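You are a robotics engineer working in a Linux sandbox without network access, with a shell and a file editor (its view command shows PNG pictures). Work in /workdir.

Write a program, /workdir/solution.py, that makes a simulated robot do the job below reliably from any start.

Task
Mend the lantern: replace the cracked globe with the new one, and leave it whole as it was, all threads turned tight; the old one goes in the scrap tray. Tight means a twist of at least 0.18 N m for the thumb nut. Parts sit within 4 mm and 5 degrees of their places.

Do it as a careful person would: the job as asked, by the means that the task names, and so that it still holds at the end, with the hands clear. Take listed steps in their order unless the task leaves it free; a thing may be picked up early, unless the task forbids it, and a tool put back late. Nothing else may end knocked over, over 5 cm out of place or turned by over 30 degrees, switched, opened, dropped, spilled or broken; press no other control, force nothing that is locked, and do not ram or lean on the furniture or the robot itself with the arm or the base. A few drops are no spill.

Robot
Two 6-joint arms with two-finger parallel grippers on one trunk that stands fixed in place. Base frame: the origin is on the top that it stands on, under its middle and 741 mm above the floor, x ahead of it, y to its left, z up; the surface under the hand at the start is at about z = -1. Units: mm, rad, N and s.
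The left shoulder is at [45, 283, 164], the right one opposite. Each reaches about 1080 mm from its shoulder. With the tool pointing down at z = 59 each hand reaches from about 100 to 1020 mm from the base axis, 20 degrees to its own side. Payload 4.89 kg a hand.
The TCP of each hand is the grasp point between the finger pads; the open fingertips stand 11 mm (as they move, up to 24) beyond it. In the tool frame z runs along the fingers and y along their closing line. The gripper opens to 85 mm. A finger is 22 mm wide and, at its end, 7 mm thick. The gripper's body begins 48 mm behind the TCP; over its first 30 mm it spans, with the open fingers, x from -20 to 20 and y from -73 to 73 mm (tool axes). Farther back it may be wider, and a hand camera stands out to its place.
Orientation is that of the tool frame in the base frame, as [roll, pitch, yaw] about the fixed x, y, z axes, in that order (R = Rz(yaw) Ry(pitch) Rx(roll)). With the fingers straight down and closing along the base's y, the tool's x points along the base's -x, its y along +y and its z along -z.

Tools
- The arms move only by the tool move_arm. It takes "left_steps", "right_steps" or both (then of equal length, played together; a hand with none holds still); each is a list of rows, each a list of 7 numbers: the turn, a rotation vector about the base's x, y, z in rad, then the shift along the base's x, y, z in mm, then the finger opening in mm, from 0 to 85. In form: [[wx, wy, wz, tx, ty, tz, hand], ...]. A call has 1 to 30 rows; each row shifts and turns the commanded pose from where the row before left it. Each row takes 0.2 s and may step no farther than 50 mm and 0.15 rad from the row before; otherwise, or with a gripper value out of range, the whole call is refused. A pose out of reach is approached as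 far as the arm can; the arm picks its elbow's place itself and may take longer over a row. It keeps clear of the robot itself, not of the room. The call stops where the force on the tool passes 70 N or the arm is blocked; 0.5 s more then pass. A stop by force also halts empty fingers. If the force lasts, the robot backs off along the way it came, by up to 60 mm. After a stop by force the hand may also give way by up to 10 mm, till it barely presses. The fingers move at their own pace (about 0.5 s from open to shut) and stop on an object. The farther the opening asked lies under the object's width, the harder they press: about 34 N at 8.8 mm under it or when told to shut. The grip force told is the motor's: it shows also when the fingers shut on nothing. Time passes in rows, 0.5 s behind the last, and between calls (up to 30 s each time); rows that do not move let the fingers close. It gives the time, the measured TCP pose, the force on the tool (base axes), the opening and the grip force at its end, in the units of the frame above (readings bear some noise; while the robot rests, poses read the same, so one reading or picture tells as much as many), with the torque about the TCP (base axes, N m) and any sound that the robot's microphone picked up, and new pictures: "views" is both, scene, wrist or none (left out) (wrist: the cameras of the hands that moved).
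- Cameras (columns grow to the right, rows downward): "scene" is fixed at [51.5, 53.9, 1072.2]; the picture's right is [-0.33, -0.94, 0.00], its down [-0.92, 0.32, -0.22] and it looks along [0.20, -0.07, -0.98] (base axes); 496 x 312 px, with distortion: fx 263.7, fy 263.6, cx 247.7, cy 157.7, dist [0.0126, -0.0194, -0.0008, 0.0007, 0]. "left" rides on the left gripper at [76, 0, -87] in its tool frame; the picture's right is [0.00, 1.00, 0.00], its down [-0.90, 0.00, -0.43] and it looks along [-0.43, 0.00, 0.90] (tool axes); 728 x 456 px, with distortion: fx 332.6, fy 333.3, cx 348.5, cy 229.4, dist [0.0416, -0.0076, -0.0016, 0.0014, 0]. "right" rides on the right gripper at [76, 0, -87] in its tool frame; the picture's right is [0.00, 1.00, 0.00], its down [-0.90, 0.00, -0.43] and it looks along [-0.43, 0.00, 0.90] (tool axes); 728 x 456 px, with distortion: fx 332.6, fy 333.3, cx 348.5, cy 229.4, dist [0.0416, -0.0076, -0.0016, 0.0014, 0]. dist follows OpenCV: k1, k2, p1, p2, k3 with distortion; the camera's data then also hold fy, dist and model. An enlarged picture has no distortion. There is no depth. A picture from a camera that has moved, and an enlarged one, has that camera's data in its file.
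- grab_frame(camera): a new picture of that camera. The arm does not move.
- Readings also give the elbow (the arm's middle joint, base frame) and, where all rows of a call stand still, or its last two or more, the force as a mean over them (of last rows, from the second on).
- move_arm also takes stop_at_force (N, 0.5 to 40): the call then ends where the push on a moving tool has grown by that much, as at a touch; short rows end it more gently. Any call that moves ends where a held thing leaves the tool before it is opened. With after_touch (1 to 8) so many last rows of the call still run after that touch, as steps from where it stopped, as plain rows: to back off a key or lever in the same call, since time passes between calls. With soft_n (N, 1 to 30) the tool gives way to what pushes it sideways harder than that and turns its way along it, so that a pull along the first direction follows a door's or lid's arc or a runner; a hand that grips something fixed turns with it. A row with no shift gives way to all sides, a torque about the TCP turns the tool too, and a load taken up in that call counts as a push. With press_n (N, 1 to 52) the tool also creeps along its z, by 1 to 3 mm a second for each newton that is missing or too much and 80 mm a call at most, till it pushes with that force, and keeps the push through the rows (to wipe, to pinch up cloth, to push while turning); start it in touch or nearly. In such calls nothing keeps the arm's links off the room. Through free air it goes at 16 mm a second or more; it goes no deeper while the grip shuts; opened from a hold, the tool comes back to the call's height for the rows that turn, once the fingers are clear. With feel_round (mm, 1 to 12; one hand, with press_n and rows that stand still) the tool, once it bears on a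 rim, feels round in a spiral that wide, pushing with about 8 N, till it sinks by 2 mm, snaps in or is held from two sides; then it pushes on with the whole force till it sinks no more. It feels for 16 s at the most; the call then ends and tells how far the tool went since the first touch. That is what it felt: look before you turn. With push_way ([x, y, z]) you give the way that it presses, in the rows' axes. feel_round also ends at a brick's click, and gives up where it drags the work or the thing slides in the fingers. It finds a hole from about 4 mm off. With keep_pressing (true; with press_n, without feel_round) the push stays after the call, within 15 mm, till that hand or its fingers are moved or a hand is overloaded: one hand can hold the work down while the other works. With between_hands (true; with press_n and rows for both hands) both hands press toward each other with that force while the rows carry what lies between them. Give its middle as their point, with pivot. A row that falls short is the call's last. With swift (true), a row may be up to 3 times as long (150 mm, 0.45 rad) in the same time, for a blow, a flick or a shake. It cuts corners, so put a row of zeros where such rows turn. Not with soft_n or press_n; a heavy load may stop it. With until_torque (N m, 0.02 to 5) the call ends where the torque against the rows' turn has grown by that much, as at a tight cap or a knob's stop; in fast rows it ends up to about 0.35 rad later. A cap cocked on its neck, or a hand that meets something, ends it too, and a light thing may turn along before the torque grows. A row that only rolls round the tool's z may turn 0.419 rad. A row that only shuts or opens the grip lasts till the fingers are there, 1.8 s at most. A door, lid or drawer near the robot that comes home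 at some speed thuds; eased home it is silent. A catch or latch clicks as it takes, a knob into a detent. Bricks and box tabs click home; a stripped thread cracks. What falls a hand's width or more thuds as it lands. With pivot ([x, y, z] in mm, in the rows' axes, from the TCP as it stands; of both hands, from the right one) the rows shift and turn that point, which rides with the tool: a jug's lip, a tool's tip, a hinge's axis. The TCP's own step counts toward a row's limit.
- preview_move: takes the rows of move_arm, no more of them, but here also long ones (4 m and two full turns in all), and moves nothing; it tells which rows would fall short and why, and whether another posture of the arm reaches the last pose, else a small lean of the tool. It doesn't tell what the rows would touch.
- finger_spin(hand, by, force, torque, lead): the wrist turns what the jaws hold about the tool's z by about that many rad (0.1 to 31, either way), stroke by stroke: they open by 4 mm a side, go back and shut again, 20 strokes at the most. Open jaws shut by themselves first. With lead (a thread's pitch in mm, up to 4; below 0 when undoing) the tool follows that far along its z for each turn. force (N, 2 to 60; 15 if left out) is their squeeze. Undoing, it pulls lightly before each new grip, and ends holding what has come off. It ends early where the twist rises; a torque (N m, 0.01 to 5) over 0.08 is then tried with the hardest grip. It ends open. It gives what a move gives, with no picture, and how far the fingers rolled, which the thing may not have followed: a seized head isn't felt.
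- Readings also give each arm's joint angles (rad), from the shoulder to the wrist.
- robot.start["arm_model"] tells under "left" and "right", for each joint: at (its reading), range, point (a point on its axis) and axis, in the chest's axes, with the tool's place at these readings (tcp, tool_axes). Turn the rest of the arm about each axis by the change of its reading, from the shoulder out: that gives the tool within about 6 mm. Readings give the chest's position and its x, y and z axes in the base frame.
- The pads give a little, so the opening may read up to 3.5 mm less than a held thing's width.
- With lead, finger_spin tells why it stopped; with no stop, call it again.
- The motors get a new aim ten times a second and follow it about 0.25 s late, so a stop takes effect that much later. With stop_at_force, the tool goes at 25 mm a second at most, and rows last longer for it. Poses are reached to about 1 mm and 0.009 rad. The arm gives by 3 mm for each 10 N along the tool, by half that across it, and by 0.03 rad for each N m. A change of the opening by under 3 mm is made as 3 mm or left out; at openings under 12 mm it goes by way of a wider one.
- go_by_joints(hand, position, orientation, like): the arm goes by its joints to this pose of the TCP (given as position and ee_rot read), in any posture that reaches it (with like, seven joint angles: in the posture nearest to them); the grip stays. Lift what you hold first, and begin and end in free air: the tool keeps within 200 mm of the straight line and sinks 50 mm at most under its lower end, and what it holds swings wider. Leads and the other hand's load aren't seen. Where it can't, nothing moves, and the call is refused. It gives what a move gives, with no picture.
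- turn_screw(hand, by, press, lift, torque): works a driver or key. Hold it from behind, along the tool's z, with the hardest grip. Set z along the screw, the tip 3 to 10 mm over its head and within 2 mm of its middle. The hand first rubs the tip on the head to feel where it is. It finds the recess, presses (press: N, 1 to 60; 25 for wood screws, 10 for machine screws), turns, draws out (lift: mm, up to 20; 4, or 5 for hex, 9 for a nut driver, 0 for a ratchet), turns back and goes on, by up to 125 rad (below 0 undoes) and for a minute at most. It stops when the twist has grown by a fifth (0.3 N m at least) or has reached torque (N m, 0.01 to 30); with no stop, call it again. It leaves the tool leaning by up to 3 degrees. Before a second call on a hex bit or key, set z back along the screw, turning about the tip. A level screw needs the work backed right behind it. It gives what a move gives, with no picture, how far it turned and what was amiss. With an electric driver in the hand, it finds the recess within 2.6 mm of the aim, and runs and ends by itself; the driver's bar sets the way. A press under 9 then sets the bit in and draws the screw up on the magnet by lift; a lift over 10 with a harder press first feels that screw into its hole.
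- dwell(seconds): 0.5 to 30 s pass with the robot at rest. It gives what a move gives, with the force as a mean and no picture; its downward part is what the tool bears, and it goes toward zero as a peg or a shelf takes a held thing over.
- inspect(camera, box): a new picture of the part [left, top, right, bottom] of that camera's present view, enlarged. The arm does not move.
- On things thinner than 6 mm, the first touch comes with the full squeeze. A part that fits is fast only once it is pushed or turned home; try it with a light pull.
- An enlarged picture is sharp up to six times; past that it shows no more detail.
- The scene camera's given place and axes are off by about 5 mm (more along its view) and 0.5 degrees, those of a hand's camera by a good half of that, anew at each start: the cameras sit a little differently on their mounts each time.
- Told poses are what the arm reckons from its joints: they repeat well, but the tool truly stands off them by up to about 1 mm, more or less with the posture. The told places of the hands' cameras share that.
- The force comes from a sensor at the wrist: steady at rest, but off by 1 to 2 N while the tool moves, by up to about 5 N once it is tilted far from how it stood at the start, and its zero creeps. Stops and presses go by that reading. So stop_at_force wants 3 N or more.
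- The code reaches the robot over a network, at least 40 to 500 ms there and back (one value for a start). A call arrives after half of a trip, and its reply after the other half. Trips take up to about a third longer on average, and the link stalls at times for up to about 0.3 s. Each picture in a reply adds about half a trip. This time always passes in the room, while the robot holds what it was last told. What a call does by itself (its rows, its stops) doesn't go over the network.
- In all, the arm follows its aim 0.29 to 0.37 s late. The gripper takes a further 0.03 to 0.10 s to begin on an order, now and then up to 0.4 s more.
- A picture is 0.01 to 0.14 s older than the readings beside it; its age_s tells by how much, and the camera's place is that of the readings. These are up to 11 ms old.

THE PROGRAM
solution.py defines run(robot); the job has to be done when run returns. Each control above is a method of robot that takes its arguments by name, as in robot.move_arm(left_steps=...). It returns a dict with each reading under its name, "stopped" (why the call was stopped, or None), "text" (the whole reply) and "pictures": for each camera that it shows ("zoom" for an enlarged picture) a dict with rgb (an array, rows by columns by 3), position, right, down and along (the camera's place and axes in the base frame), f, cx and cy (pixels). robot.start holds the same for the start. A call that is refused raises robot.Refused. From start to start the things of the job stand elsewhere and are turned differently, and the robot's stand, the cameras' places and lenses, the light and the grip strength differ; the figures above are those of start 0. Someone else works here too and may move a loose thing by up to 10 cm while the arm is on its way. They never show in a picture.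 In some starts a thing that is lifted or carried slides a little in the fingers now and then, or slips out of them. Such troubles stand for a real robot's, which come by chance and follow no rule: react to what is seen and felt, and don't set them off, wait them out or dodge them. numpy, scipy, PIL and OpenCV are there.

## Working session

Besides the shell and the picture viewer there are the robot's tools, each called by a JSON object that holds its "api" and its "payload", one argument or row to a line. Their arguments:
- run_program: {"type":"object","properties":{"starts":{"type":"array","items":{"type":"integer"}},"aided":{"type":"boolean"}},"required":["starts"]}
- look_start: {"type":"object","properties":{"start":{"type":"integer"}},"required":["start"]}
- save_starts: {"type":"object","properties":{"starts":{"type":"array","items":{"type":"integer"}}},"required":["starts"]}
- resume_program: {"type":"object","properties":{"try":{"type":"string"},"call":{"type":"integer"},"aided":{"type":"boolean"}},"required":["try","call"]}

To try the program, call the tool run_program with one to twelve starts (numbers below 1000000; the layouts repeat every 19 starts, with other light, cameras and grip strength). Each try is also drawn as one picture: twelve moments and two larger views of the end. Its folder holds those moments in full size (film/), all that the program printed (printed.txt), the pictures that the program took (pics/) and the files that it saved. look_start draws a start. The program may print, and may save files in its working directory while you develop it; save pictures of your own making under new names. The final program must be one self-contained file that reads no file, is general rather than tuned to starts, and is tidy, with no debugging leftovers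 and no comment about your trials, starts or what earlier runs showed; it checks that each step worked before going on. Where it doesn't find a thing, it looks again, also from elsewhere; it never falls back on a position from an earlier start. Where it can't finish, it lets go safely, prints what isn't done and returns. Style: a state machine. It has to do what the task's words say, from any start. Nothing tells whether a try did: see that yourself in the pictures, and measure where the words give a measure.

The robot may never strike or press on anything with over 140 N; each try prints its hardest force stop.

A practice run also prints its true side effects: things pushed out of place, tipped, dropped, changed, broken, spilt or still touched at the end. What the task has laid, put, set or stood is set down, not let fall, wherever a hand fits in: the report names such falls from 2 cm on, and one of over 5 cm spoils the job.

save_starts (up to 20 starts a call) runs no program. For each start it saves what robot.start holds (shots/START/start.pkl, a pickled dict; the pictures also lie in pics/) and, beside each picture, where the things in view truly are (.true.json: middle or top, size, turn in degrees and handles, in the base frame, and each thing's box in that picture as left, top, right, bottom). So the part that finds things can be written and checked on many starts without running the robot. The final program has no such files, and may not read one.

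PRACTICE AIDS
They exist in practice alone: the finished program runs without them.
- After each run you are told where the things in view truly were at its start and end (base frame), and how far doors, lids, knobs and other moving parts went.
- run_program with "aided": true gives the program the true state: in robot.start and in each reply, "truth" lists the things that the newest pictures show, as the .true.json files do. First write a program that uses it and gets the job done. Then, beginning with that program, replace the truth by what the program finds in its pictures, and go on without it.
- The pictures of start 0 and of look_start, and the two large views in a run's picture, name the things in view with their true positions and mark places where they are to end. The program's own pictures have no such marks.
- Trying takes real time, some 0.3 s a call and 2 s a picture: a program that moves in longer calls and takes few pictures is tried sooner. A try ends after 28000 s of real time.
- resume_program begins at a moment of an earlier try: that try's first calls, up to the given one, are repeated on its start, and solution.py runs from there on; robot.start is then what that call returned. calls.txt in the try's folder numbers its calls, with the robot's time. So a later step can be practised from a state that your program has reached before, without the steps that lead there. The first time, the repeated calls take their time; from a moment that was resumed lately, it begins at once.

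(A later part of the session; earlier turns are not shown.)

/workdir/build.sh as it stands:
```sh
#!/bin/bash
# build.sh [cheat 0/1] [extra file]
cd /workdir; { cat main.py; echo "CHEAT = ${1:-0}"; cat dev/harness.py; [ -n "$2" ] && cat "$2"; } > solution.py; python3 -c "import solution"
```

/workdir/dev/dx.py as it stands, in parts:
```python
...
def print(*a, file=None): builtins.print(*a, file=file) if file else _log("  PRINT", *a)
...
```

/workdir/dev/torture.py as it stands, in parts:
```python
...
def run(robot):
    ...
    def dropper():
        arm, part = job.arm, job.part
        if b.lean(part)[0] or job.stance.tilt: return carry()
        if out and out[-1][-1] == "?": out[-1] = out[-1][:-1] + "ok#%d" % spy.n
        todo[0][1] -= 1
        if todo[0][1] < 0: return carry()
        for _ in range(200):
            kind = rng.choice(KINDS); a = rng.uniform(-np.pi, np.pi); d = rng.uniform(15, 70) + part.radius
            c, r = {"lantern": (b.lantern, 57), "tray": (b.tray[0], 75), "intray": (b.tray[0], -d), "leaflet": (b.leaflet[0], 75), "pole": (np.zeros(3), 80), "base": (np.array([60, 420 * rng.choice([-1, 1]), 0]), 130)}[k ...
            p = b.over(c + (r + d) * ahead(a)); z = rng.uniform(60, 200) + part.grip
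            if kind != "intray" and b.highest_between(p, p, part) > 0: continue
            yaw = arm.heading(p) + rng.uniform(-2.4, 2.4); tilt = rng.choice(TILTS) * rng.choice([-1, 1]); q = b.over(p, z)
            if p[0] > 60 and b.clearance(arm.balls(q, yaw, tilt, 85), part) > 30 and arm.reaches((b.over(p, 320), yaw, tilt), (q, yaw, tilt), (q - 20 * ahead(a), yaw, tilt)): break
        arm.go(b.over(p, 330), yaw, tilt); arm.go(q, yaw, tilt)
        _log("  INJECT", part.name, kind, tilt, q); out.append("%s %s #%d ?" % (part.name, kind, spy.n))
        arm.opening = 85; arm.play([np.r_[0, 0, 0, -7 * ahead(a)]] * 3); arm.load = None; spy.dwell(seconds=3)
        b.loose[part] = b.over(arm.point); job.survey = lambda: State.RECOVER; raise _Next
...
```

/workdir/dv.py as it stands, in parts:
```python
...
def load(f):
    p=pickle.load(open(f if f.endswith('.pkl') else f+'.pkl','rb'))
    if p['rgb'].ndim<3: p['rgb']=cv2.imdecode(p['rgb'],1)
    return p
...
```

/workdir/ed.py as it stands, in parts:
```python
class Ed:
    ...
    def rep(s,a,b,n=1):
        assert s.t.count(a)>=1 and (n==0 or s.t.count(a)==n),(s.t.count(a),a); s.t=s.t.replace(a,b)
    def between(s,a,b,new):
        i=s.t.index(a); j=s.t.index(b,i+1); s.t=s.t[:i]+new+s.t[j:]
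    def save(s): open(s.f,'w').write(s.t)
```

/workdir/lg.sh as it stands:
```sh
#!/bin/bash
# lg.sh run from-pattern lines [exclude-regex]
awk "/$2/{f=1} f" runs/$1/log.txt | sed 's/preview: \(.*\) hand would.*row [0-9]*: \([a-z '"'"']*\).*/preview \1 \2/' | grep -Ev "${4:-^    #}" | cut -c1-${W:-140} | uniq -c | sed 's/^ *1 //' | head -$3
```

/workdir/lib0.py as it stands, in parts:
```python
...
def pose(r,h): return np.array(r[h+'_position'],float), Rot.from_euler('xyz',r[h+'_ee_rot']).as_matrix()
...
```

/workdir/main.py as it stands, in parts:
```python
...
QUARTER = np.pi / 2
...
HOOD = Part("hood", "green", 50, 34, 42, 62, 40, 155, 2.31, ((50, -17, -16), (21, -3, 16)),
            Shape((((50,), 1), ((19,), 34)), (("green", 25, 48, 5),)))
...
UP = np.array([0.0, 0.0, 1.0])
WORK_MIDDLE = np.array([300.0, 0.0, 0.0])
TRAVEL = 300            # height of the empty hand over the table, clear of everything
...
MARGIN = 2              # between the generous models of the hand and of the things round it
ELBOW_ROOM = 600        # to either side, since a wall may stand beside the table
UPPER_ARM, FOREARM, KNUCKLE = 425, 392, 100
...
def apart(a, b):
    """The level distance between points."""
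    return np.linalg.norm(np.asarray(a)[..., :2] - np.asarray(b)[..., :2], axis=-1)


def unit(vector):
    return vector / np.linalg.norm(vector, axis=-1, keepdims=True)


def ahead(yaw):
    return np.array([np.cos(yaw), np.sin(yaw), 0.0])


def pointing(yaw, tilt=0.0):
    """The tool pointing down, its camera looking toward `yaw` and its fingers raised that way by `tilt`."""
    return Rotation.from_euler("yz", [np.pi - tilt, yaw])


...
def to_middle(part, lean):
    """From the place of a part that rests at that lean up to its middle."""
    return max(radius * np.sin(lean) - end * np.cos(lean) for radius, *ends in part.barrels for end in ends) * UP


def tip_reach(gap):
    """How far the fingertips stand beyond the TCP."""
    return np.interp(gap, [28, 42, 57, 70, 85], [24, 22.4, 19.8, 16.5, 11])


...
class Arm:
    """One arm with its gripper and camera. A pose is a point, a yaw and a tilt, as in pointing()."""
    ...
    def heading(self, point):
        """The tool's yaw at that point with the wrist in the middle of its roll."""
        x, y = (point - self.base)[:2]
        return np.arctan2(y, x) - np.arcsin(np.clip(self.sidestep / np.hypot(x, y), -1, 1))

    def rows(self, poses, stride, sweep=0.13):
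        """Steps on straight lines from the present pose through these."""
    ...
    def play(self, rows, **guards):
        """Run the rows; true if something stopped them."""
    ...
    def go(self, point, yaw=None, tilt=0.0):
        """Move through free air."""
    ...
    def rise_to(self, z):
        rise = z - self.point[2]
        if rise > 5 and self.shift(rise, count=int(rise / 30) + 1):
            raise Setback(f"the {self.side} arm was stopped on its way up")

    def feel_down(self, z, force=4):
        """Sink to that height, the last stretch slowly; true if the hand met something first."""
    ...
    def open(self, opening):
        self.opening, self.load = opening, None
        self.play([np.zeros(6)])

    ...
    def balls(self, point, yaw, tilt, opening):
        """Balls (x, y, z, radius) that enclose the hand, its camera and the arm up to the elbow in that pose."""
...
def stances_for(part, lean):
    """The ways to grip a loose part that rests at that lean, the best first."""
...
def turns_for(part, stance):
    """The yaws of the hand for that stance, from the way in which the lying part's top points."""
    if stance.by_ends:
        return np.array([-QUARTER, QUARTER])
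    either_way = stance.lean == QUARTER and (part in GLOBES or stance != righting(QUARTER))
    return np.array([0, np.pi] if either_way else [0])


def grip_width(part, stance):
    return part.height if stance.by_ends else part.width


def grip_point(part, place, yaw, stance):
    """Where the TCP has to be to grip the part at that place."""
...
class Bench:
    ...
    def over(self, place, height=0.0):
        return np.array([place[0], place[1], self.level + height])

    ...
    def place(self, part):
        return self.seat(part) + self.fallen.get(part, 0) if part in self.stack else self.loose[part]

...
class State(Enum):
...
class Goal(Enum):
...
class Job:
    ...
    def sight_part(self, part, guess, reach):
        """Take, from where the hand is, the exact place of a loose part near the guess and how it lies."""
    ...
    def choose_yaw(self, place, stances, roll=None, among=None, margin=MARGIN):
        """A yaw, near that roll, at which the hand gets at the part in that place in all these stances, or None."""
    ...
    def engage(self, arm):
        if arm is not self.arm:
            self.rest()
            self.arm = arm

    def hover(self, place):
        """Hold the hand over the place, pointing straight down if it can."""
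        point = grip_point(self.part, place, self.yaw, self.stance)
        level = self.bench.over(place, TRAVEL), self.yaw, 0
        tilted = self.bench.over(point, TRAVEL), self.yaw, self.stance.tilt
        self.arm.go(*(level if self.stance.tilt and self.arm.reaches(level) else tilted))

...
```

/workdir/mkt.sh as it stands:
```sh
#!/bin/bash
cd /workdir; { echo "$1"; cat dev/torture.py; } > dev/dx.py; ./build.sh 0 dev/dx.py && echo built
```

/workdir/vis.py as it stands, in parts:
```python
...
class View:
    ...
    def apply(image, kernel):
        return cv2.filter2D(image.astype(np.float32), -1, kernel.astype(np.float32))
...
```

{"api": "run_program", "payload": {
  "starts": [4,5,14,2],
  "aided": true
}}

```text
start 4: the program ran to its end; ended at 3520 s after 4610 calls; force stops 0; side effects: wl cracked was dropped, not set down; wl hood was dropped, not set down; wl nut was dropped, not set down; pressed on porch boarding with the arm or base; picture: runs/040_start4/film.png
truly, at the start (base frame, mm): hire lantern middle [274.0, -41.0, 98.0], turned -142.0 degrees; new globe middle [220.0, -255.0, 34.0], turned 0.0 degrees; lantern hood middle [274.0, -41.0, 168.0], turned -142.0 degrees; thumb nut middle [274.0, -41.0, 193.0], turned -142.0 degrees; cracked globe middle [274.0, -41.0, 114.0], turned -142.0 degrees; scrap tray inside top [213.0, 146.0, 0.0], turned -82.0 degrees; lantern leaflet middle [584.0, -112.0, 129.0], turned -87.0 degrees
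truly, at the end (base frame, mm): hire lantern middle [274.0, -42.0, 98.0], turned -140.0 degrees; new globe middle [140.0, -115.0, 34.0], turned 143.0 degrees; lantern hood middle [395.0, 200.0, 13.0], turned 169.0 degrees; thumb nut middle [335.0, -205.0, 4.0], turned -110.0 degrees; cracked globe middle [41.0, -295.0, 25.0], turned 103.0 degrees; scrap tray inside top [212.0, 141.0, 0.0], turned -82.0 degrees; scrap tray middle [212.0, 141.0, 11.0], turned -82.0 degrees
11 of 12 ["cracked globe lantern #582 FAIL the step 'search' was needed too often [41.0, -295.0, 25.0] 90"]

start 5: the program ran to its end; ended at 5862 s after 10835 calls; force stops 0; side effects: wl cracked was dropped, not set down; wl nut was dropped, not set down; wl hood was dropped, not set down; picture: runs/040_start5/film.png
truly, at the start (base frame, mm): hire lantern middle [203.0, -76.0, 95.0], turned -84.0 degrees; new globe middle [236.0, -282.0, 31.0], turned 155.0 degrees; lantern hood middle [203.0, -76.0, 165.0], turned -84.0 degrees; thumb nut middle [203.0, -76.0, 190.0], turned -84.0 degrees; scrap tray inside top [213.0, 207.0, -3.0], turned -86.0 degrees; enamel mug middle [677.0, -486.0, 33.0], turned -80.0 degrees; lantern leaflet middle [490.0, -136.0, 126.0], turned -95.0 degrees
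truly, at the end (base frame, mm): hire lantern middle [203.0, -76.0, 95.0], turned -84.0 degrees; new globe middle [290.0, -205.0, 31.0], turned -107.0 degrees; lantern hood middle [396.0, 214.0, 10.0], turned 13.0 degrees; thumb nut middle [150.0, 405.0, 1.0], turned 75.0 degrees; cracked globe middle [64.0, -276.0, 22.0], turned -63.0 degrees; scrap tray inside top [207.0, 219.0, -3.0], turned -89.0 degrees; lantern leaflet middle [490.0, -136.0, 126.0], turned -95.0 degrees
11 of 13 ["thumb nut intray #302 FAIL the step 'search' was needed too often [150.0, 405.0, 1.0] 180", "cracked globe lantern #7855 FAIL the step 'search' was needed too often [64.0, -276.0, 22.0] 90"]

start 14: the program ran to its end; ended at 3215 s after 2529 calls; force stops 0; side effects: wl globe on the floor; wl scrap was pushed out of place; wl hood was dropped, not set down; wl nut was dropped, not set down; picture: runs/040_start14/film.png
truly, at the start (base frame, mm): hire lantern middle [245.0, -16.0, 97.0], turned -136.0 degrees; new globe middle [193.0, -225.0, 33.0], turned -95.0 degrees; lantern hood middle [245.0, -16.0, 167.0], turned -136.0 degrees; thumb nut middle [245.0, -16.0, 192.0], turned -136.0 degrees; cracked globe middle [245.0, -16.0, 113.0], turned -136.0 degrees; scrap tray inside top [310.0, 155.0, -1.0], turned -104.0 degrees; lantern leaflet middle [475.0, -192.0, 128.0], turned -97.0 degrees; scrap tray middle [310.0, 155.0, 10.0], turned -104.0 degrees
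truly, at the end (base frame, mm): hire lantern middle [242.0, -19.0, 97.0], turned -128.0 degrees; lantern hood middle [350.0, -552.0, 12.0], turned -110.0 degrees; thumb nut middle [97.0, 115.0, 18.0], turned 175.0 degrees; cracked globe middle [490.0, 187.0, 33.0], turned 111.0 degrees; scrap tray inside top [137.0, 50.0, 20.0], turned -94.0 degrees
8 of 10 ['thumb nut intray #124 FAIL the thumb nut was not found [113.0, 118.0, 19.0] 90', 'new globe intray #1692 FAIL the new globe was not found [-541.0, -2027.0, -716.0] 90']

start 2: the program ran to its end; ended at 2246 s after 2751 calls; force stops 0; side effects: wl scrap was pushed out of place; picture: runs/040_start2/film.png
truly, at the start (base frame, mm): hire lantern middle [195.0, 64.0, 101.0], turned -129.0 degrees; new globe middle [96.0, -190.0, 37.0], turned -146.0 degrees; lantern hood middle [195.0, 64.0, 172.0], turned -129.0 degrees; thumb nut middle [195.0, 64.0, 197.0], turned -129.0 degrees; cracked globe middle [195.0, 64.0, 117.0], turned -129.0 degrees; scrap tray inside top [274.0, 269.0, 4.0], turned -98.0 degrees; lantern leaflet middle [482.0, 62.0, 132.0], turned -115.0 degrees
truly, at the end (base frame, mm): hire lantern middle [195.0, 63.0, 101.0], turned -128.0 degrees; new globe middle [800.0, 499.0, 28.0], turned -5.0 degrees; lantern hood middle [260.0, -250.0, 17.0], turned -117.0 degrees; thumb nut middle [173.0, -40.0, 12.0], turned -41.0 degrees; cracked globe middle [283.0, 144.0, 28.0], turned 94.0 degrees; scrap tray inside top [120.0, -84.0, 4.0], turned -106.0 degrees
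10 of 12 ['thumb nut intray #164 FAIL the lantern was not found [162.0, -59.0, 19.0] 149', 'new globe intray #1908 FAIL the new globe was not found [800.0, 499.0, 28.0] 90']
```

```bash
cd /workdir; W=150 ./lg.sh 040_start14 "#124 " 42 "search lantern|search rod|preview|new globe" | tail -30; echo ======; W=150 ./lg.sh 040_start2 "#164 " 150 "search lantern|search rod|preview|new globe|g 85|STATE search|LOST|recover" | grep -B22 -m1 -A3 "MOVED scrap"
```

```text
    #141 265s r 11  [323.9, 168.9, 414.5] j-0.00 F [0.5, 0.1, 0.5] T -0.01 g 84.8 0.0  
  LOC v032 search thumb nut score 0.09 support 0.14 NONE [348.3 162.5  -0.9] err [ 47.3 -50.5  -5.9]
  TOPPLED v032 thumb nut reach 25 score 0.00 yaw 0 err [ 23.3 -43.9] tilt (90, -169.0)
  LOC v034 search thumb nut score 0.15 support 0.25 NONE [396.9 106.   -4.9] err [  95.9 -107.    -9.9]
  TOPPLED v034 thumb nut reach 10 score 0.00 yaw 0 err [  94.8 -108.9] tilt (90, -169.0)
  TOPPLED v033 thumb nut reach 260 score 0.42 yaw 102 err [-0.7  0.9] tilt (90, -169.0)
  LOC v035 search thumb nut score 0.30 support 0.47 NONE [295.1 213.7  -0.9] err [-5.9  0.7 -5.9]
  TOPPLED v035 thumb nut reach 9 score 0.57 yaw 101 err [-1.2 -0.6] tilt (90, -169.0)
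STATE approach thumb nut TABLE right #145 265s
    #146 272s r 14  [215.0, -309.8, 661.2] j-0.15 F [0.6, 0.5, 0.1] T -0.01 g 84.8 0.1  
    #147 274s r 8  [60.2, -204.7, 690.4] j0.00 F [0.4, 0.0, 0.1] T 0.0 g 84.8 0.0  
    #150 281s l 20  [299.6, 212.3, 294.9] j-1.09 F [-0.1, 0.3, 0.7] T 0.01 g 85.1 0.1  
  LOC v036 approach thumb nut score 0.30 support 0.65 NONE [300.1 216.7  -0.9] err [-0.9  3.7 -5.9]
  TOPPLED v036 thumb nut reach 40 score 0.39 yaw -79 err [-1.5  5.1] tilt (90, -169.0)
STATE search thumb nut TABLE left #151 281s
  LOST ('thumb nut', [301.0, 213.0, 13.0], 90)
    #153 284s l 7  [239.4, -18.5, 414.7] j-0.00 F [-0.3, 0.6, 0.5] T 0.0 g 85.1 0.1  
    #157 288s l 6  [309.4, 153.1, 415.1] j0.00 F [-0.4, -0.3, 0.5] T 0.0 g 85.1 0.0  
    #160 293s l 10  [192.0, -225.1, 415.3] j0.00 F [0.4, 0.3, 0.1] T 0.0 g 85.1 0.0  
    #163 297s l 12  [300.6, 212.4, 414.8] j0.00 F [-0.5, -0.5, 0.7] T 0.0 g 85.1 0.1  
  LOC v041 search thumb nut score 0.32 support 0.62 NONE [300.2 219.   -0.9] err [-0.8  6.  -5.9]
  TOPPLED v041 thumb nut reach 25 score 0.64 yaw -80 err [-1.7  5.7] tilt (90, -169.0)
STATE approach thumb nut TABLE left #164 297s
    #165 301s l 8  [215.0, 309.8, 659.4] j-0.14 F [0.3, 0.0, 0.2] T 0.0 g 85.1 0.1  
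    #166 303s l 8  [60.2, 204.5, 690.4] j0.00 F [0.0, 0.4, 0.7] T -0.01 g 85.1 0.1  
    #168 309s l 17  [299.2, 218.7, 295.4] j0.44 F [-0.3, -0.4, 0.7] T 0.0 g 85.1 0.0  
  LOC v042 approach thumb nut score 0.29 support 0.47 NONE [310.7 215.5  -0.9] err [ 9.7  2.5 -5.9]
  TOPPLED v042 thumb nut reach 40 score 0.52 yaw -80 err [-2.   5.7] tilt (90, -169.0)
  WRONG v042 thumb nut (array([299. , 218.7,  -0.9]), 1.5707963267948966, np.float64(-1.3962634015954636)) ([301.0, 213.0, 13.0], 90, -169.0)
STATE grasp thumb nut TABLE left #169 309s
======
    #164 252s r 7  [276.4, 269.5, 171.4] j0.47 F [0.7, 0.2, -0.9] T 0.06 g 27.7 37.5  
  INJECT thumb nut intray 0.5 [276.  270.  171.5]
  LOC v043 search thumb nut score 0.14 support 0.39 NONE [318.5 245.5   4.1] err [ -4.5 -57.5   0.1]
  TOPPLED v043 thumb nut reach 25 score 0.00 yaw 0 err [-27.8 -43.4] tilt (180, 26.0)
  LOC v045 search thumb nut score 0.92 support 0.90  [323.3 302.1   4.1] err [ 0.3 -0.9  0.1]
STATE approach thumb nut TABLE right #184 273s
  LOC v046 approach thumb nut score 0.90 support 0.85  [324.  305.    4.1] err [1.  2.  0.1]
STATE grasp thumb nut TABLE left #190 286s
    #191 289s l 9  [327.7, 290.6, 300.2] j-0.70 F [-3.9, -2.3, -0.8] T -0.47 g 44.3 0.1  
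    #192 291s l 6  [327.7, 291.5, 115.1] j-0.70 F [-4.7, -3.1, -0.2] T -0.56 g 44.3 0.2  
    #193 297s l 18 {'stop_at_force': 6} [328.0, 291.8, 28.7] j-0.70 F [-4.0, -2.7, -0.4] T -0.47 g 44.3 0.0  
    #194 298s l 2  [326.8, 291.2, 28.7] j-0.70 F [-3.5, -2.7, -0.4] T -0.42 g 44.3 0.1  
   MOVED scrap tray inside [276. 270.   4.] [285. 257.   4.] None
   MOVED scrap tray [276. 270.  15.] [285. 257.  15.] 0
    #195 304s l 1  [326.8, 291.2, 28.8] j-0.70 F [-3.5, -2.3, -0.1] T -0.46 g 31.0 37.9  
STATE lift thumb nut TABLE left #195 304s
```

```bash
cd /workdir; grep -v preview runs/040_start4/log.txt | grep -B4 "LEANT" | cut -c1-150 | head -24; grep -c LEANT runs/040*/log.txt
```

```text
  TOPPLED v271 new globe reach 19 score 0.61 yaw 82 err [-71.  104.9] tilt (90, -152.0)
  WRONG v271 new globe (array([-26. , 314.9,  -3.5]), 1.5707963267948966, np.float64(1.4290687302877405)) ([45.0, 210.0, 25.0], 90, -152.0)
STATE approach new globe TABLE left #4497 3320s
    #4499 3325s l 10  [114.5, 277.6, 379.1] j-1.27 F [-0.1, -0.4, 0.3] T -0.03 g 85.2 0.0 : the arm was blocked (forearm on somethin 
  LEANT the left forearm leant on something, up to 246 N
  EXC Setback('the left arm was stopped on its way')
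  PRINT Setback: the left arm was stopped on its way.
STATE recover new globe TABLE left #4499 3325s
    #4500 3326s l 1  [114.0, 277.3, 379.0] j-1.27 F [0.0, -0.7, 0.6] T -0.03 g 85.2 0.1  
  LEANT the left forearm leant on something, up to 57 N
    #4501 3327s l 1  [114.0, 277.3, 379.0] j-1.27 F [0.3, -0.5, 0.6] T -0.03 g 85.2 0.1  
  LEANT the left forearm leant on something, up to 11 N
STATE search new globe TABLE left #4501 3327s
  LOST ('new globe', [45.0, 210.0, 25.0], 90)
    #4503 3331s l 11  [274.7, -42.7, 415.9] j0.00 F [0.3, 0.0, 0.7] T -0.04 g 85.2 0.1  
  LEANT the left forearm leant on something, up to 11 N
runs/040_start14/log.txt:0
runs/040_start2/log.txt:0
runs/040_start4/log.txt:4
runs/040_start5/log.txt:10
```

```bash
cd /workdir; grep -v preview runs/040_start5/log.txt | grep -B7 -m1 "LEANT" | cut -c1-150; grep LEANT runs/040_start5/log.txt | sort | uniq -c; echo; W=150 ./lg.sh 040_start14 "#169 " 12 "search lantern|search rod|preview|new globe"; echo;  W=150 ./lg.sh 040_start2 "#195 " 12 "search lantern|search rod|preview|new globe"
```

```text
    #8232 4054s l 26  [63.6, -275.1, 292.4] j-0.90 F [-2.2, -0.5, 3.0] T 0.02 g 85.1 0.0  
  LOC v207 approach cracked globe score 0.20 support 0.88 NONE [  75.2 -264.7   -6.5] err [11.2 11.3  9. ]
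  TOPPLED v207 cracked globe reach 40 score 0.84 yaw 26 err [-1.5  0.3] tilt (90, -63.0)
STATE grasp cracked globe TABLE left #8233 4054s
    #8234 4057s l 4  [59.3, -279.4, 293.2] j-0.97 F [-1.4, -0.9, 2.9] T 0.04 g 85.1 0.1  
    #8235 4059s l 6  [59.3, -279.6, 107.6] j-0.97 F [-1.2, 0.0, 3.0] T 0.06 g 85.1 0.1  
    #8236 4065s l 17 {'stop_at_force': 6} [60.2, -283.8, 45.7] j-0.96 F [-1.0, -0.3, 2.6] T 0.04 g 85.1 0.1 ): the arm was blocked (forearm on somethi
  LEANT the left forearm leant on something, up to 82 N
      1   LEANT the left forearm leant on something, up to 10 N
      1   LEANT the left forearm leant on something, up to 13 N
      1   LEANT the left forearm leant on something, up to 27 N
      2   LEANT the left forearm leant on something, up to 5 N
      1   LEANT the left forearm leant on something, up to 7 N
      1   LEANT the left forearm leant on something, up to 80 N
      1   LEANT the left forearm leant on something, up to 81 N
      2   LEANT the left forearm leant on something, up to 82 N

STATE grasp thumb nut TABLE left #169 309s
    #170 312s l 6  [299.0, 218.7, 110.2] j0.42 F [0.3, 0.3, 0.2] T 0.01 g 43.7 0.1  
    #171 318s l 18 {'stop_at_force': 6} [299.1, 218.5, 29.3] j0.42 F [0.1, 0.5, 0.9] T 0.01 g 43.7 0.1  
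   MOVED thumb nut [301. 213.  13.] [299. 217.  13.] 90
   MOVED scrap tray inside [310. 155.  -1.] [340. 159.  -1.] None
   MOVED scrap tray [310. 155.  10.] [340. 159.  10.] 0
    #172 324s l 1  [299.0, 218.6, 29.5] j0.42 F [0.4, -0.1, 0.3] T -0.01 g 18.8 42.3  
STATE lift thumb nut TABLE left #172 324s
   MOVED scrap tray inside [340. 159.  -1.] [339. 160.  14.] None
   MOVED scrap tray [340. 159.  10.] [339. 160.  25.] 0
    #173 326s l 3 {'stop_at_force': 7} [298.5, 218.9, 44.5] j0.42 F [0.2, 0.1, -1.3] T 0.0 g 18.8 41.9  
   MOVED scrap tray inside [339. 160.  14.] [339. 160. 225.] None

    #195 304s l 1  [326.8, 291.2, 28.8] j-0.70 F [-3.5, -2.3, -0.1] T -0.46 g 31.0 37.9  
STATE lift thumb nut TABLE left #195 304s
   MOVED scrap tray inside [285. 257.   4.] [284. 258.  18.] None
   MOVED scrap tray [285. 257.  15.] [284. 258.  29.] 1
    #196 305s l 3 {'stop_at_force': 7} [326.6, 291.8, 43.8] j-0.70 F [-4.1, -2.5, -2.8] T -0.5 g 31.0 38.2  
   MOVED scrap tray [284. 258.  29.] [285. 257. 245.] 1
    #197 307s l 8  [326.5, 291.6, 260.1] j-0.70 F [-4.2, -2.3, -2.5] T -0.5 g 31.0 37.9  
STATE turn_up thumb nut TABLE left #197 307s
STATE carry thumb nut TABLE left #197 307s
   MOVED scrap tray inside [284. 258.  18.] [ 104. -111.  289.] None
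   MOVED scrap tray [285. 257. 245.] [ 100. -101.  289.] 90
    #202 312s l 15  [134.1, -69.5, 258.5] j-0.00 F [1.3, 2.5, 0.0] T -0.21 g 31.0 37.6  
```

```bash
cd /workdir; grep -v preview runs/040_start5/log.txt | grep -B1 "LEANT" | grep "blocked" | cut -c1-130; cat > t12.py <<'EOF'
import pickle, numpy as np, main as M
class R: start=pickle.load(open('shots/5/start.pkl','rb'))
a=M.Arm(R,'left')
np.set_printoptions(precision=0,suppress=True)
for p,j,t in [((60.2,-283.8,45.7),-.96,.3),((60.2,-283.8,45.7),-.96,-.3),((60.2,-283.8,45.7),-.96,.6),((5,-175,55),0,0),((40,-210,55),0,0),((80,-250,55),0,0),((120,-290,55),0,0),((80,-250,0),0,0),((80,-100,0),0,0)]:
    p=np.array(p,float); b=a.balls(p,a.heading(p)-j,t,85)
    w,e=b[-8,:3],b[-1,:3]; L=np.linspace(w,e,200)
    d=np.hypot(np.maximum(np.hypot(L[:,0],L[:,1])-18,0),np.maximum(L[:,2]-300,0))
    print(p,t,w,e,L[d.argmin()],d.min().round())
EOF
python3 t12.py
```

```text
    #8236 4065s l 17 {'stop_at_force': 6} [60.2, -283.8, 45.7] j-0.96 F [-1.0, -0.3, 2.6] T 0.04 g 85.1 0.1 ): the arm was blocked
    #8878 4384s l 17 {'stop_at_force': 6} [60.7, -283.7, 45.4] j-0.96 F [-1.4, 0.0, 2.9] T 0.07 g 85.1 0.0 ): the arm was blocked 
    #9523 4704s l 17 {'stop_at_force': 6} [61.9, -283.7, 45.4] j-0.96 F [-0.9, 0.6, 2.9] T 0.05 g 85.1 0.1 ): the arm was blocked 
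    #10171 5024s l 17 {'stop_at_force': 6} [60.9, -282.7, 45.2] j-0.96 F [-1.1, 1.0, 2.9] T 0.08 g 85.1 0.1 ): the arm was blocked
[  60. -284.   46.] 0.3 [ 118. -143.  262.] [ 86. 165. 503.] [107. -33. 348.] 105.0
[  60. -284.   46.] -0.3 [ 229. -182.  296.] [136. 150. 483.] [180.  -9. 394.] 187.0
[  60. -284.   46.] 0.6 [  68. -130.  218.] [ 64. 150. 492.] [ 67. -26. 320.] 57.0
[   5. -175.   55.] 0 [125. -58. 297.] [ 84. 240. 548.] [119. -16. 332.] 107.0
[  40. -210.   55.] 0 [154. -87. 297.] [ 97. 218. 536.] [141. -20. 350.] 134.0
[  80. -250.   55.] 0 [ 188. -122.  297.] [114. 193. 519.] [163. -18. 371.] 162.0
[ 120. -290.   55.] 0 [ 222. -157.  297.] [131. 167. 498.] [181.  -9. 389.] 186.0
[  80. -250.    0.] 0 [ 188. -122.  242.] [120. 166. 499.] [161.  -8. 344.] 150.0
[  80. -100.    0.] 0 [179.  35. 242.] [109. 261. 555.] [173.  53. 267.] 163.0
```

```bash
cd /workdir; cat > e19.py <<'EOF'
from ed import Ed
e=Ed()
e.rep('''ROBOT_POSTS = [(0, 0, 18, 300), (0, 0, 50, 100)''','''MAST = (0, 0, 18, 300)  # a post: x, y, radius, height
ROBOT_POSTS = [MAST, (0, 0, 50, 100)''')
e.between('''# How a part is gripped''','''class Setback''','''# How the hand meets a part: its tilt, the part's lean toward its yaw, and whether it takes a lying part by the two
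# ends or only presses on top of it with shut fingers.
Stance = namedtuple("Stance", "tilt lean by_ends on_top", defaults=(0.0, 0.0, False, False))
TILTS = (0, -0.3, 0.3, -0.6, 0.6)


''')
e.rep('''def grid(centre, half, step):''','''def least_gap(balls, posts):
    """The least gap between balls (x, y, z, radius) and posts (x, y, radius, height)."""
    beside = np.maximum(apart(balls[:, None], posts) - posts[:, 2], 0)
    above = np.maximum(balls[:, 2:3] - posts[:, 3], 0)
    return (np.hypot(beside, above) - balls[:, 3:]).min()


def grid(centre, half, step):''')
e.rep('''        posts = self.posts(without)
        beside = np.maximum(apart(balls[:, None], posts) - posts[:, 2], 0)
        above = np.maximum(balls[:, 2:3] - self.level - posts[:, 3], 0)
        bulky = balls[balls[:, 3] > 15]
        return min((np.hypot(beside, above) - balls[:, 3:]).min(), (bulky[:, 2] - self.level - bulky[:, 3]).min())
''','''        balls = balls - [0, 0, self.level, 0]
        bulky = balls[balls[:, 3] > 15]
        return min(least_gap(balls, self.posts(without)), (bulky[:, 2] - bulky[:, 3]).min())

    def way_out(self, part):
        """The level direction in which the part gets clear of the things round it."""
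        posts = np.vstack([ROBOT_POSTS, self.posts(part)])

        def room(way):
            stations = self.place(part) + np.outer((10, 20, 30, 40), way)
            return (apart(stations[:, None], posts) - posts[:, 2]).min(axis=1).sum()

        return max(map(ahead, np.arange(0, 6.2, 0.2)), key=room)
''')
e.rep('''    def reaches(self, *poses):
        if any(abs(self.balls(*pose, self.opening)[-1, 1]) > ELBOW_ROOM for pose in poses):
            return False
''','''    def has_room(self, *poses):
        """Whether the elbow keeps within its room and the forearm off the mast, on the way through these poses."""
        corners = [np.hstack(pose) for pose in poses]
        way = np.vstack(np.linspace(corners[:-1], corners[1:], 9))
        links = np.vstack([self.links(pose[:3], *pose[3:]) for pose in way])
        return np.abs(links[:, 1]).max() < ELBOW_ROOM and least_gap(links, np.array([MAST])) > 15

    def reaches(self, *poses):
        if not self.has_room(over_middle(*poses[0]), *poses):
            return False
''')
e.rep('''        for _ in range(2):
            if self.play(self.rows([(point, yaw, tilt)], stride=30 if self.load else 45) + [np.zeros(6)]):
''','''        for _ in range(2):
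            here, poses = (self.point, self.yaw, self.tilt), [(point, yaw, tilt)]
            if apart(self.point, point) > 100 and not self.resting and not self.has_room(here, *poses):
                poses.insert(0, over_middle(*here))
            if self.play(self.rows(poses, stride=30 if self.load else 45) + [np.zeros(6)]):
''')
e.rep('''# ---------------------------------------------------------------- moving

''','''# ---------------------------------------------------------------- moving

def over_middle(point, yaw, tilt):
    """That pose, shifted to over the middle of the work."""
    return WORK_MIDDLE + point * UP, yaw, tilt


''')
e.between('''    def balls(self, point''','''def righting''','''    def links(self, point, yaw, tilt):
        """Balls (x, y, z, radius) that enclose the wrist and the forearm in that pose."""
        along = pointing(yaw, tilt).apply(UP)
        flange = point - HAND * along
        sideways = ahead(self.heading(flange) + QUARTER)
        knuckle = flange + KNUCKLE * unit(np.cross(sideways, along))
        wrist = knuckle - self.sidestep * sideways
        span = np.linalg.norm(self.base - wrist)
        bend = np.arccos(np.clip((span ** 2 + FOREARM ** 2 - UPPER_ARM ** 2) / (2 * span * FOREARM), -1, 1))
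        to_elbow = Rotation.from_rotvec(bend * sideways).apply(unit(self.base - wrist))
        arm = np.vstack([np.linspace(knuckle, wrist, 3), np.linspace(wrist, wrist + FOREARM * to_elbow, 8)])
        return np.c_[arm, np.full(len(arm), 60)]

    def balls(self, point, yaw, tilt, gaps):
        """Balls that enclose those links, the hand with its camera, and the fingers at each of these gaps."""
        local = [(0, 0, -80, 42), (0, 0, -135, 45), (76, 0, -100, 34), (0, 0, -190, 45), (0, 0, -HAND, 55)]
        for gap, side in product(gaps, (-1, 1)):
            y, z = gap / 2, tip_reach(gap)
            finger = [(-6, y + 4, z - 5, 6), (6, y + 4, z - 5, 6), (0, y + 8, z - 25, 13), (0, y + 14, -30, 20)]
            local += [(a, side * b, c, radius) for a, b, c, radius in finger]
        local = np.array(local)
        hand = np.c_[point + pointing(yaw, tilt).apply(local[:, :3]), local[:, 3]]
        return np.vstack([hand, self.links(point, yaw, tilt)])


''')
e.rep('UPPER_ARM, FOREARM, KNUCKLE = 425, 392, 100','UPPER_ARM, FOREARM, KNUCKLE, HAND = 425, 392, 100, 242')
e.rep('for tilt in (0, -0.3, 0.3, -0.6, 0.6) for by_ends','for tilt in TILTS for by_ends')
e.rep('''def grip_point(part, place, yaw, stance):
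    """Where the TCP has to be to grip the part at that place."""
    lean, height = stance.lean, part.grip - tip_reach(part.width)
''','''def grip_point(part, place, yaw, stance):
    """Where the TCP has to be to grip the part at that place."""
    lean, height = stance.lean, part.grip - tip_reach(part.width)
    if stance.on_top:
        return place + 2 * to_middle(part, lean) - pointing(yaw, stance.tilt).apply(tip_reach(0) * UP)
''')
e.rep('''    TIP = auto()
''','''    TIP = auto()
    DRAG = auto()
''')
e.rep('''        return State.TIP if part is HOOD and lean == np.pi else State.GRASP
''','''        if self.stance.on_top:
            return State.DRAG
        return State.TIP if part is HOOD and lean == np.pi else State.GRASP
''')
e.rep('''    def grasp(self):
''','''    def drag(self):
        """There is no room for the fingers round the part: draw it into the open under their shut tips."""
        arm, bench, part = self.arm, self.bench, self.part
        point, way = grip_point(part, bench.place(part), self.yaw, self.stance), bench.way_out(part)
        self.poise(point, opening=0)
        arm.feel_down(point[2] - 6, force=3)
        arm.play([np.r_[0, 0, 0, 4 * way]] * 9, stop_at_force=8)
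        arm.rise_to(bench.level + TRAVEL)
        bench.loose[part] = bench.loose[part] + 25 * way
        self.hover(bench.loose[part])
        return State.DECIDE if self.sight_part(part, bench.loose[part], 40) else State.SEARCH

    def grasp(self):
''')
e.rep('''        arm, bench, part, tilt = self.arm, self.bench, self.part, self.stance.tilt
''','''        arm, bench, part = self.arm, self.bench, self.part
''')
e.rep('''        arm.opening = part.opening
        if tilt:
            arm.go(bench.over(point, TRAVEL), self.yaw, tilt)
        arm.go(np.r_[point[:2], max(point[2] + 40, bench.level + 115)], self.yaw, tilt)
''','''        self.poise(point, part.opening)
''')
e.rep('''        self.arm.opening = 85
        self.hover(expected)
''','''        self.hover(expected)
''')
e.rep('''        """Hold the hand over the place, pointing straight down if it can."""
''','''        """Hold the open hand over the place, pointing straight down if it can."""
        self.arm.opening = 85
''')
e.rep('''    def carry_to(self''','''    def poise(self, point, opening):
        """Bring the hovering hand down to where it begins to feel its way to that point."""
        arm, bench, tilt = self.arm, self.bench, self.stance.tilt
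        arm.opening = opening
        if tilt:
            arm.go(bench.over(point, TRAVEL), self.yaw, tilt)
        arm.go(np.r_[point[:2], max(point[2] + 40, bench.level + 115)], self.yaw, tilt)

    def carry_to(self''')
e.between('''        choice = None
        stances = [Stance()]''','''            if yaw is None:
                continue
            by_table''','''        choice, ways = None, [(0, Stance())]
        if part not in bench.stack:
            ways = list(product((0, -0.4, 0.4) if lean == QUARTER else (0,), stances_for(part, lean)))
            ways += [(0, Stance(tilt, lean, on_top=True)) for tilt in TILTS]
        for (skew, stance), arm in product(ways, arms):
            self.engage(arm)
            among = toward + skew + turns_for(part, stance) if 0 < lean < np.pi and not stance.on_top else None
            yaw = self.choose_yaw(place, [stance], roll, among)
''')
e.rep('''by_table = self.goal is Goal.TABLE or lean or (stance''','''by_table = self.goal is Goal.TABLE or lean or stance.on_top or (stance''')
e.rep('''roll=None, among=None, margin=MARGIN):''','''roll=None, among=None):''')
e.rep('''        options = []
        for yaw in heading''','''        gaps, margin = ([0], MARGIN - 10) if stances[0].on_top else ([part.opening, grip_width(part, stances[0])], MARGIN)
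        options = []
        for yaw in heading''')
e.rep('''arm.balls(*pose, part.opening)''','''arm.balls(*pose, gaps)''')
e.save()
EOF
python3 e19.py; sed -i 's/arm.balls(q, yaw, tilt, 85)/arm.balls(q, yaw, tilt, [85])/' dev/torture.py; grep -n "balls(" main.py dev/*.py | cut -c1-140; cat ed.py; python3 -c "import main"; grep -n "^class Setback\|^def righting" main.py
```

```text
main.py:656:    def balls(self, point, yaw, tilt, gaps):
main.py:1405:            balls = np.vstack([arm.balls(*pose, gaps) for pose in poses])
dev/dx.py:30:            if p[0] > 60 and b.clearance(arm.balls(q, yaw, tilt, 85), part) > 30 and arm.reaches((b.over(p, 320), yaw, tilt), (
dev/torture.py:29:            if p[0] > 60 and b.clearance(arm.balls(q, yaw, tilt, [85]), part) > 30 and arm.reaches((b.over(p, 320), yaw, t
class Ed:
    def __init__(s,f='/workdir/main.py'): s.f=f; s.t=open(f).read()
    def rep(s,a,b,n=1):
        assert s.t.count(a)>=1 and (n==0 or s.t.count(a)==n),(s.t.count(a),a); s.t=s.t.replace(a,b)
    def between(s,a,b,new):
        i=s.t.index(a); j=s.t.index(b,i+1); s.t=s.t[:i]+new+s.t[j:]
    def save(s): open(s.f,'w').write(s.t)
71:class Setback(Exception):
668:def righting(lean):
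```

```bash
cd /workdir; ./mkt.sh 'SEED=1; ROUNDS=(6,1,5,0); KINDS=["intray","intray","intray","base","tray"]; TILTS=[0.5,0.9]'
```

```text
built
```

{"api": "run_program", "payload": {
  "starts": [14],
  "aided": true
}}

```text
start 14: the program crashed; ended at 232 s after 119 calls; force stops 0; side effects: wl nut is still touched; picture: runs/041_start14/film.png
truly, at the start (base frame, mm): hire lantern middle [245.0, -16.0, 97.0], turned -136.0 degrees; new globe middle [193.0, -225.0, 33.0], turned -95.0 degrees; lantern hood middle [245.0, -16.0, 167.0], turned -136.0 degrees; thumb nut middle [245.0, -16.0, 192.0], turned -136.0 degrees; cracked globe middle [245.0, -16.0, 113.0], turned -136.0 degrees; scrap tray inside top [310.0, 155.0, -1.0], turned -104.0 degrees; lantern leaflet middle [475.0, -192.0, 128.0], turned -97.0 degrees; scrap tray middle [310.0, 155.0, 10.0], turned -104.0 degrees
truly, at the end (base frame, mm): hire lantern middle [245.0, -17.0, 97.0], turned -134.0 degrees; new globe middle [193.0, -225.0, 33.0], turned -95.0 degrees; lantern hood middle [245.0, -17.0, 167.0], turned -134.0 degrees; thumb nut middle [245.0, -17.0, 236.0], turned -62.0 degrees; cracked globe middle [245.0, -17.0, 113.0], turned -134.0 degrees; scrap tray inside top [310.0, 155.0, -1.0], turned -104.0 degrees; scrap tray middle [310.0, 155.0, 10.0], turned -104.0 degrees; lantern leaflet middle [475.0, -192.0, 128.0], turned -97.0 degrees
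Traceback (most recent call last):
  File "solution.py", line 1671, in run
    try: job.run()
         ~~~~~~~^^
  File "solution.py", line 894, in run
    state = getattr(self, state.name.lower())()
  File "solution.py", line 1615, in g
    try: return f(self)
                ~^^^^^^
  File "solution.py", line 1077, in turn_up
    arm, part, (tilt, lean, _) = self.arm, self.part, self.stance
               ^^^^^^^^^^^^^^^
ValueError: too many values to unpack (expected 3)
```

```bash
cd /workdir; sed -i 's/arm, part, (tilt, lean, _) = /arm, part, (tilt, lean, *_) = /' main.py; ./mkt.sh 'SEED=1; ROUNDS=(6,1,5,0); KINDS=["intray","intray","intray","base","tray"]; TILTS=[0.5,0.9]'
```

```text
built
```

{"api": "run_program", "payload": {
  "starts": [14],
  "aided": true
}}

```text
start 14: the program ran to its end; ended at 4952 s after 2686 calls; force stops 0; side effects: wl cracked was dropped, not set down; picture: runs/042_start14/film.png
truly, at the start (base frame, mm): hire lantern middle [245.0, -16.0, 97.0], turned -136.0 degrees; new globe middle [193.0, -225.0, 33.0], turned -95.0 degrees; lantern hood middle [245.0, -16.0, 167.0], turned -136.0 degrees; thumb nut middle [245.0, -16.0, 192.0], turned -136.0 degrees; cracked globe middle [245.0, -16.0, 113.0], turned -136.0 degrees; scrap tray inside top [310.0, 155.0, -1.0], turned -104.0 degrees; lantern leaflet middle [475.0, -192.0, 128.0], turned -97.0 degrees; scrap tray middle [310.0, 155.0, 10.0], turned -104.0 degrees
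truly, at the end (base frame, mm): hire lantern middle [245.0, -17.0, 97.0], turned -134.0 degrees; new globe middle [342.0, -92.0, 23.0], turned -153.0 degrees; lantern hood middle [515.0, 215.0, 12.0], turned 173.0 degrees; thumb nut middle [140.0, 124.0, 3.0], turned -130.0 degrees; cracked globe middle [351.0, 187.0, 41.0], turned 144.0 degrees; scrap tray inside top [313.0, 148.0, -1.0], turned -105.0 degrees
0 of 3 ["thumb nut intray #123 FAIL the step 'decide' was needed too often [140.0, 124.0, 3.0] 0", "hood intray #578 FAIL the step 'recover' was needed too often [515.0, 215.0, 12.0] 0", "cracked globe intray #1890 FAIL the step 'search' was needed too often [351.0, 187.0, 41.0] 6FAIL the step 'decide' was needed too often [342.0, -92.0, 23.0] 90"]
```

```bash
cd /workdir; W=130 ./lg.sh 042_start14 "#123 " 90 "search lantern|search rod|preview|new globe|^    #|NONE|LOST|STATE (lift|turn_up|recover)"
```

```text
  INJECT thumb nut intray 0.5 [312.  152.  185.7]
STATE search thumb nut TABLE right #128 248s
  TOPPLED v032 thumb nut reach 25 score 0.00 yaw 0 err [ 23.2 -42.4] tilt (180, 168.0)
  LOC v034 search thumb nut score 0.85 support 0.93  [301.  210.4  -0.6] err [-0.  -1.6  0.4]
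STATE approach thumb nut TABLE right #143 265s
  LOC v035 approach thumb nut score 0.89 support 0.93  [301.9 211.   -0.6] err [ 0.9 -1.   0.4]
STATE drag thumb nut TABLE right #149 281s
  LOC v036 drag thumb nut score 0.88 support 0.90  [301.7 211.   -0.6] err [ 0.7 -1.   0.4]
STATE approach thumb nut TABLE right #157 300s
  LOC v037 approach thumb nut score 0.89 support 0.96  [300.1 212.2  -0.6] err [-0.9  0.2  0.4]
STATE drag thumb nut TABLE right #163 314s
   MOVED thumb nut [302. 212.   7.] [304. 208.   7.] 180
  LOC v038 drag thumb nut score 0.98 support 0.92  [302.7 208.1  -0.6] err [-1.3  0.1  0.4]
STATE approach thumb nut TABLE right #171 333s
  LOC v039 approach thumb nut score 0.82 support 0.76  [305.1 208.2  -0.6] err [1.1 0.2 0.4]
STATE drag thumb nut TABLE right #178 350s
  LOC v040 drag thumb nut score 0.88 support 0.85  [304.8 207.8  -0.6] err [ 0.8 -0.2  0.4]
STATE approach thumb nut TABLE right #186 369s
  LOC v041 approach thumb nut score 0.89 support 0.88  [303.3 209.3  -0.6] err [-0.7  1.3  0.4]
STATE drag thumb nut TABLE right #192 386s
   MOVED thumb nut [304. 208.   7.] [311. 187.   7.] 180
   MOVED scrap tray inside [311. 155.  -1.] [314. 146.  -1.] None
   MOVED scrap tray [311. 155.  10.] [314. 146.  10.] 0
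  LOC v042 drag thumb nut score 0.88 support 0.86  [310.  187.9  -0.6] err [-1.   0.9  0.4]
STATE approach thumb nut TABLE right #200 404s
  LOC v043 approach thumb nut score 0.95 support 0.83  [311.6 186.   -0.6] err [ 0.6 -1.   0.4]
STATE grasp thumb nut TABLE right #206 419s
STATE carry thumb nut TABLE right #213 438s
STATE set_down thumb nut TABLE right #215 441s
STATE let_go thumb nut TABLE right #217 449s
  LOC v044 let_go thumb nut score 0.90 support 0.89  [139.7 125.4  -4.6] err [-0.3 -0.6  0.4]
STATE approach thumb nut TABLE right #222 456s
  LOC v045 approach thumb nut score 0.91 support 0.89  [139.5 125.6  -4.6] err [-0.5 -0.4  0.4]
STATE grasp thumb nut TABLE right #226 460s
STATE carry thumb nut TABLE right #233 480s
STATE set_down thumb nut TABLE right #235 484s
STATE let_go thumb nut TABLE right #237 493s
  TOPPLED v046 thumb nut reach 20 score 0.75 yaw 82 err [ 0.  -0.3] tilt (90, 173.0)
STATE approach thumb nut TABLE right #242 500s
  TOPPLED v047 thumb nut reach 40 score 0.75 yaw 83 err [ 0.  -0.3] tilt (90, 173.0)
STATE grasp thumb nut TABLE right #246 503s
STATE carry thumb nut TABLE right #253 523s
STATE set_down thumb nut TABLE right #255 527s
STATE let_go thumb nut TABLE right #257 536s
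  LOC v048 let_go thumb nut score 0.92 support 1.00  [139.7 125.3  -4.6] err [-0.3  0.3  0.4]
STATE approach thumb nut TABLE right #262 543s
  LOC v049 approach thumb nut score 0.94 support 1.00  [139.8 125.2  -4.6] err [-0.2  0.2  0.4]
STATE grasp thumb nut TABLE right #266 546s
  LOC v050 grasp thumb nut score 0.77 support 1.00  [140.1 126.5  -4.7] err [0.1 1.5 0.3]
STATE carry thumb nut TABLE right #274 566s
STATE set_down thumb nut TABLE right #276 568s
STATE let_go thumb nut TABLE right #278 577s
  LOC v051 let_go thumb nut score 0.89 support 1.00  [139.6 124.1  -4.6] err [-0.4  0.1  0.4]
STATE approach thumb nut TABLE right #283 584s
  LOC v052 approach thumb nut score 0.96 support 1.00  [139.6 124.   -4.6] err [-0.4 -0.   0.4]
STATE grasp thumb nut TABLE right #287 587s
  LOC v053 grasp thumb nut score 0.86 support 1.00  [139.6 124.9  -4.8] err [-0.4  0.9  0.2]
  EXC Slipped('the thumb nut slipped out of the fingers')
  PRINT Setback: the thumb nut slipped out of the fingers.
STATE search thumb nut TABLE right #298 611s
  LOC v058 search thumb nut score 0.92 support 1.00  [142.9 124.4  -4.6] err [-0.1  0.4  0.4]
STATE approach thumb nut TABLE right #311 627s
  LOC v059 approach thumb nut score 0.96 support 1.00  [142.9 124.3  -4.6] err [-0.1  0.3  0.4]
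STATE grasp thumb nut TABLE right #315 630s
  LOC v060 grasp thumb nut score 0.78 support 1.00  [143.3 125.5  -4.7] err [0.3 1.5 0.3]
STATE carry thumb nut TABLE right #323 650s
STATE set_down thumb nut TABLE right #325 652s
STATE let_go thumb nut TABLE right #327 661s
  LOC v061 let_go thumb nut score 0.86 support 1.00  [139.5 124.2  -4.6] err [-0.5  0.2  0.4]
STATE approach thumb nut TABLE right #332 668s
  LOC v062 approach thumb nut score 0.93 support 1.00  [139.5 124.2  -4.6] err [-0.5  0.2  0.4]
STATE grasp thumb nut TABLE right #336 671s
  LOC v063 grasp thumb nut score 0.80 support 1.00  [139.6 125.   -4.8] err [-0.4  1.   0.2]
STATE carry thumb nut TABLE right #344 690s
STATE set_down thumb nut TABLE right #346 692s
STATE let_go thumb nut TABLE right #348 701s
  LOC v064 let_go thumb nut score 0.93 support 1.00  [139.6 125.1  -4.6] err [-0.4  0.1  0.4]
STATE approach thumb nut TABLE right #353 708s
  LOC v065 approach thumb nut score 0.88 support 1.00  [139.5 125.   -4.6] err [-0.5  0.   0.4]
STATE grasp thumb nut TABLE right #357 711s
  LOC v066 grasp thumb nut score 0.78 support 1.00  [139.4 125.8  -4.8] err [-0.6  0.8  0.2]
STATE carry thumb nut TABLE right #365 730s
STATE set_down thumb nut TABLE right #367 732s
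STATE let_go thumb nut TABLE right #369 741s
  LOC v067 let_go thumb nut score 0.88 support 1.00  [139.2 124.6  -4.6] err [ 0.2 -0.4  0.4]
STATE approach thumb nut TABLE right #374 748s
  LOC v068 approach thumb nut score 0.92 support 1.00  [139.3 124.6  -4.6] err [ 0.3 -0.4  0.4]
STATE grasp thumb nut TABLE right #378 751s
  LOC v069 grasp thumb nut score 0.60 support 0.92  [139.4 125.3  -4.8] err [0.4 0.3 0.2]
STATE carry thumb nut TABLE right #386 771s
```

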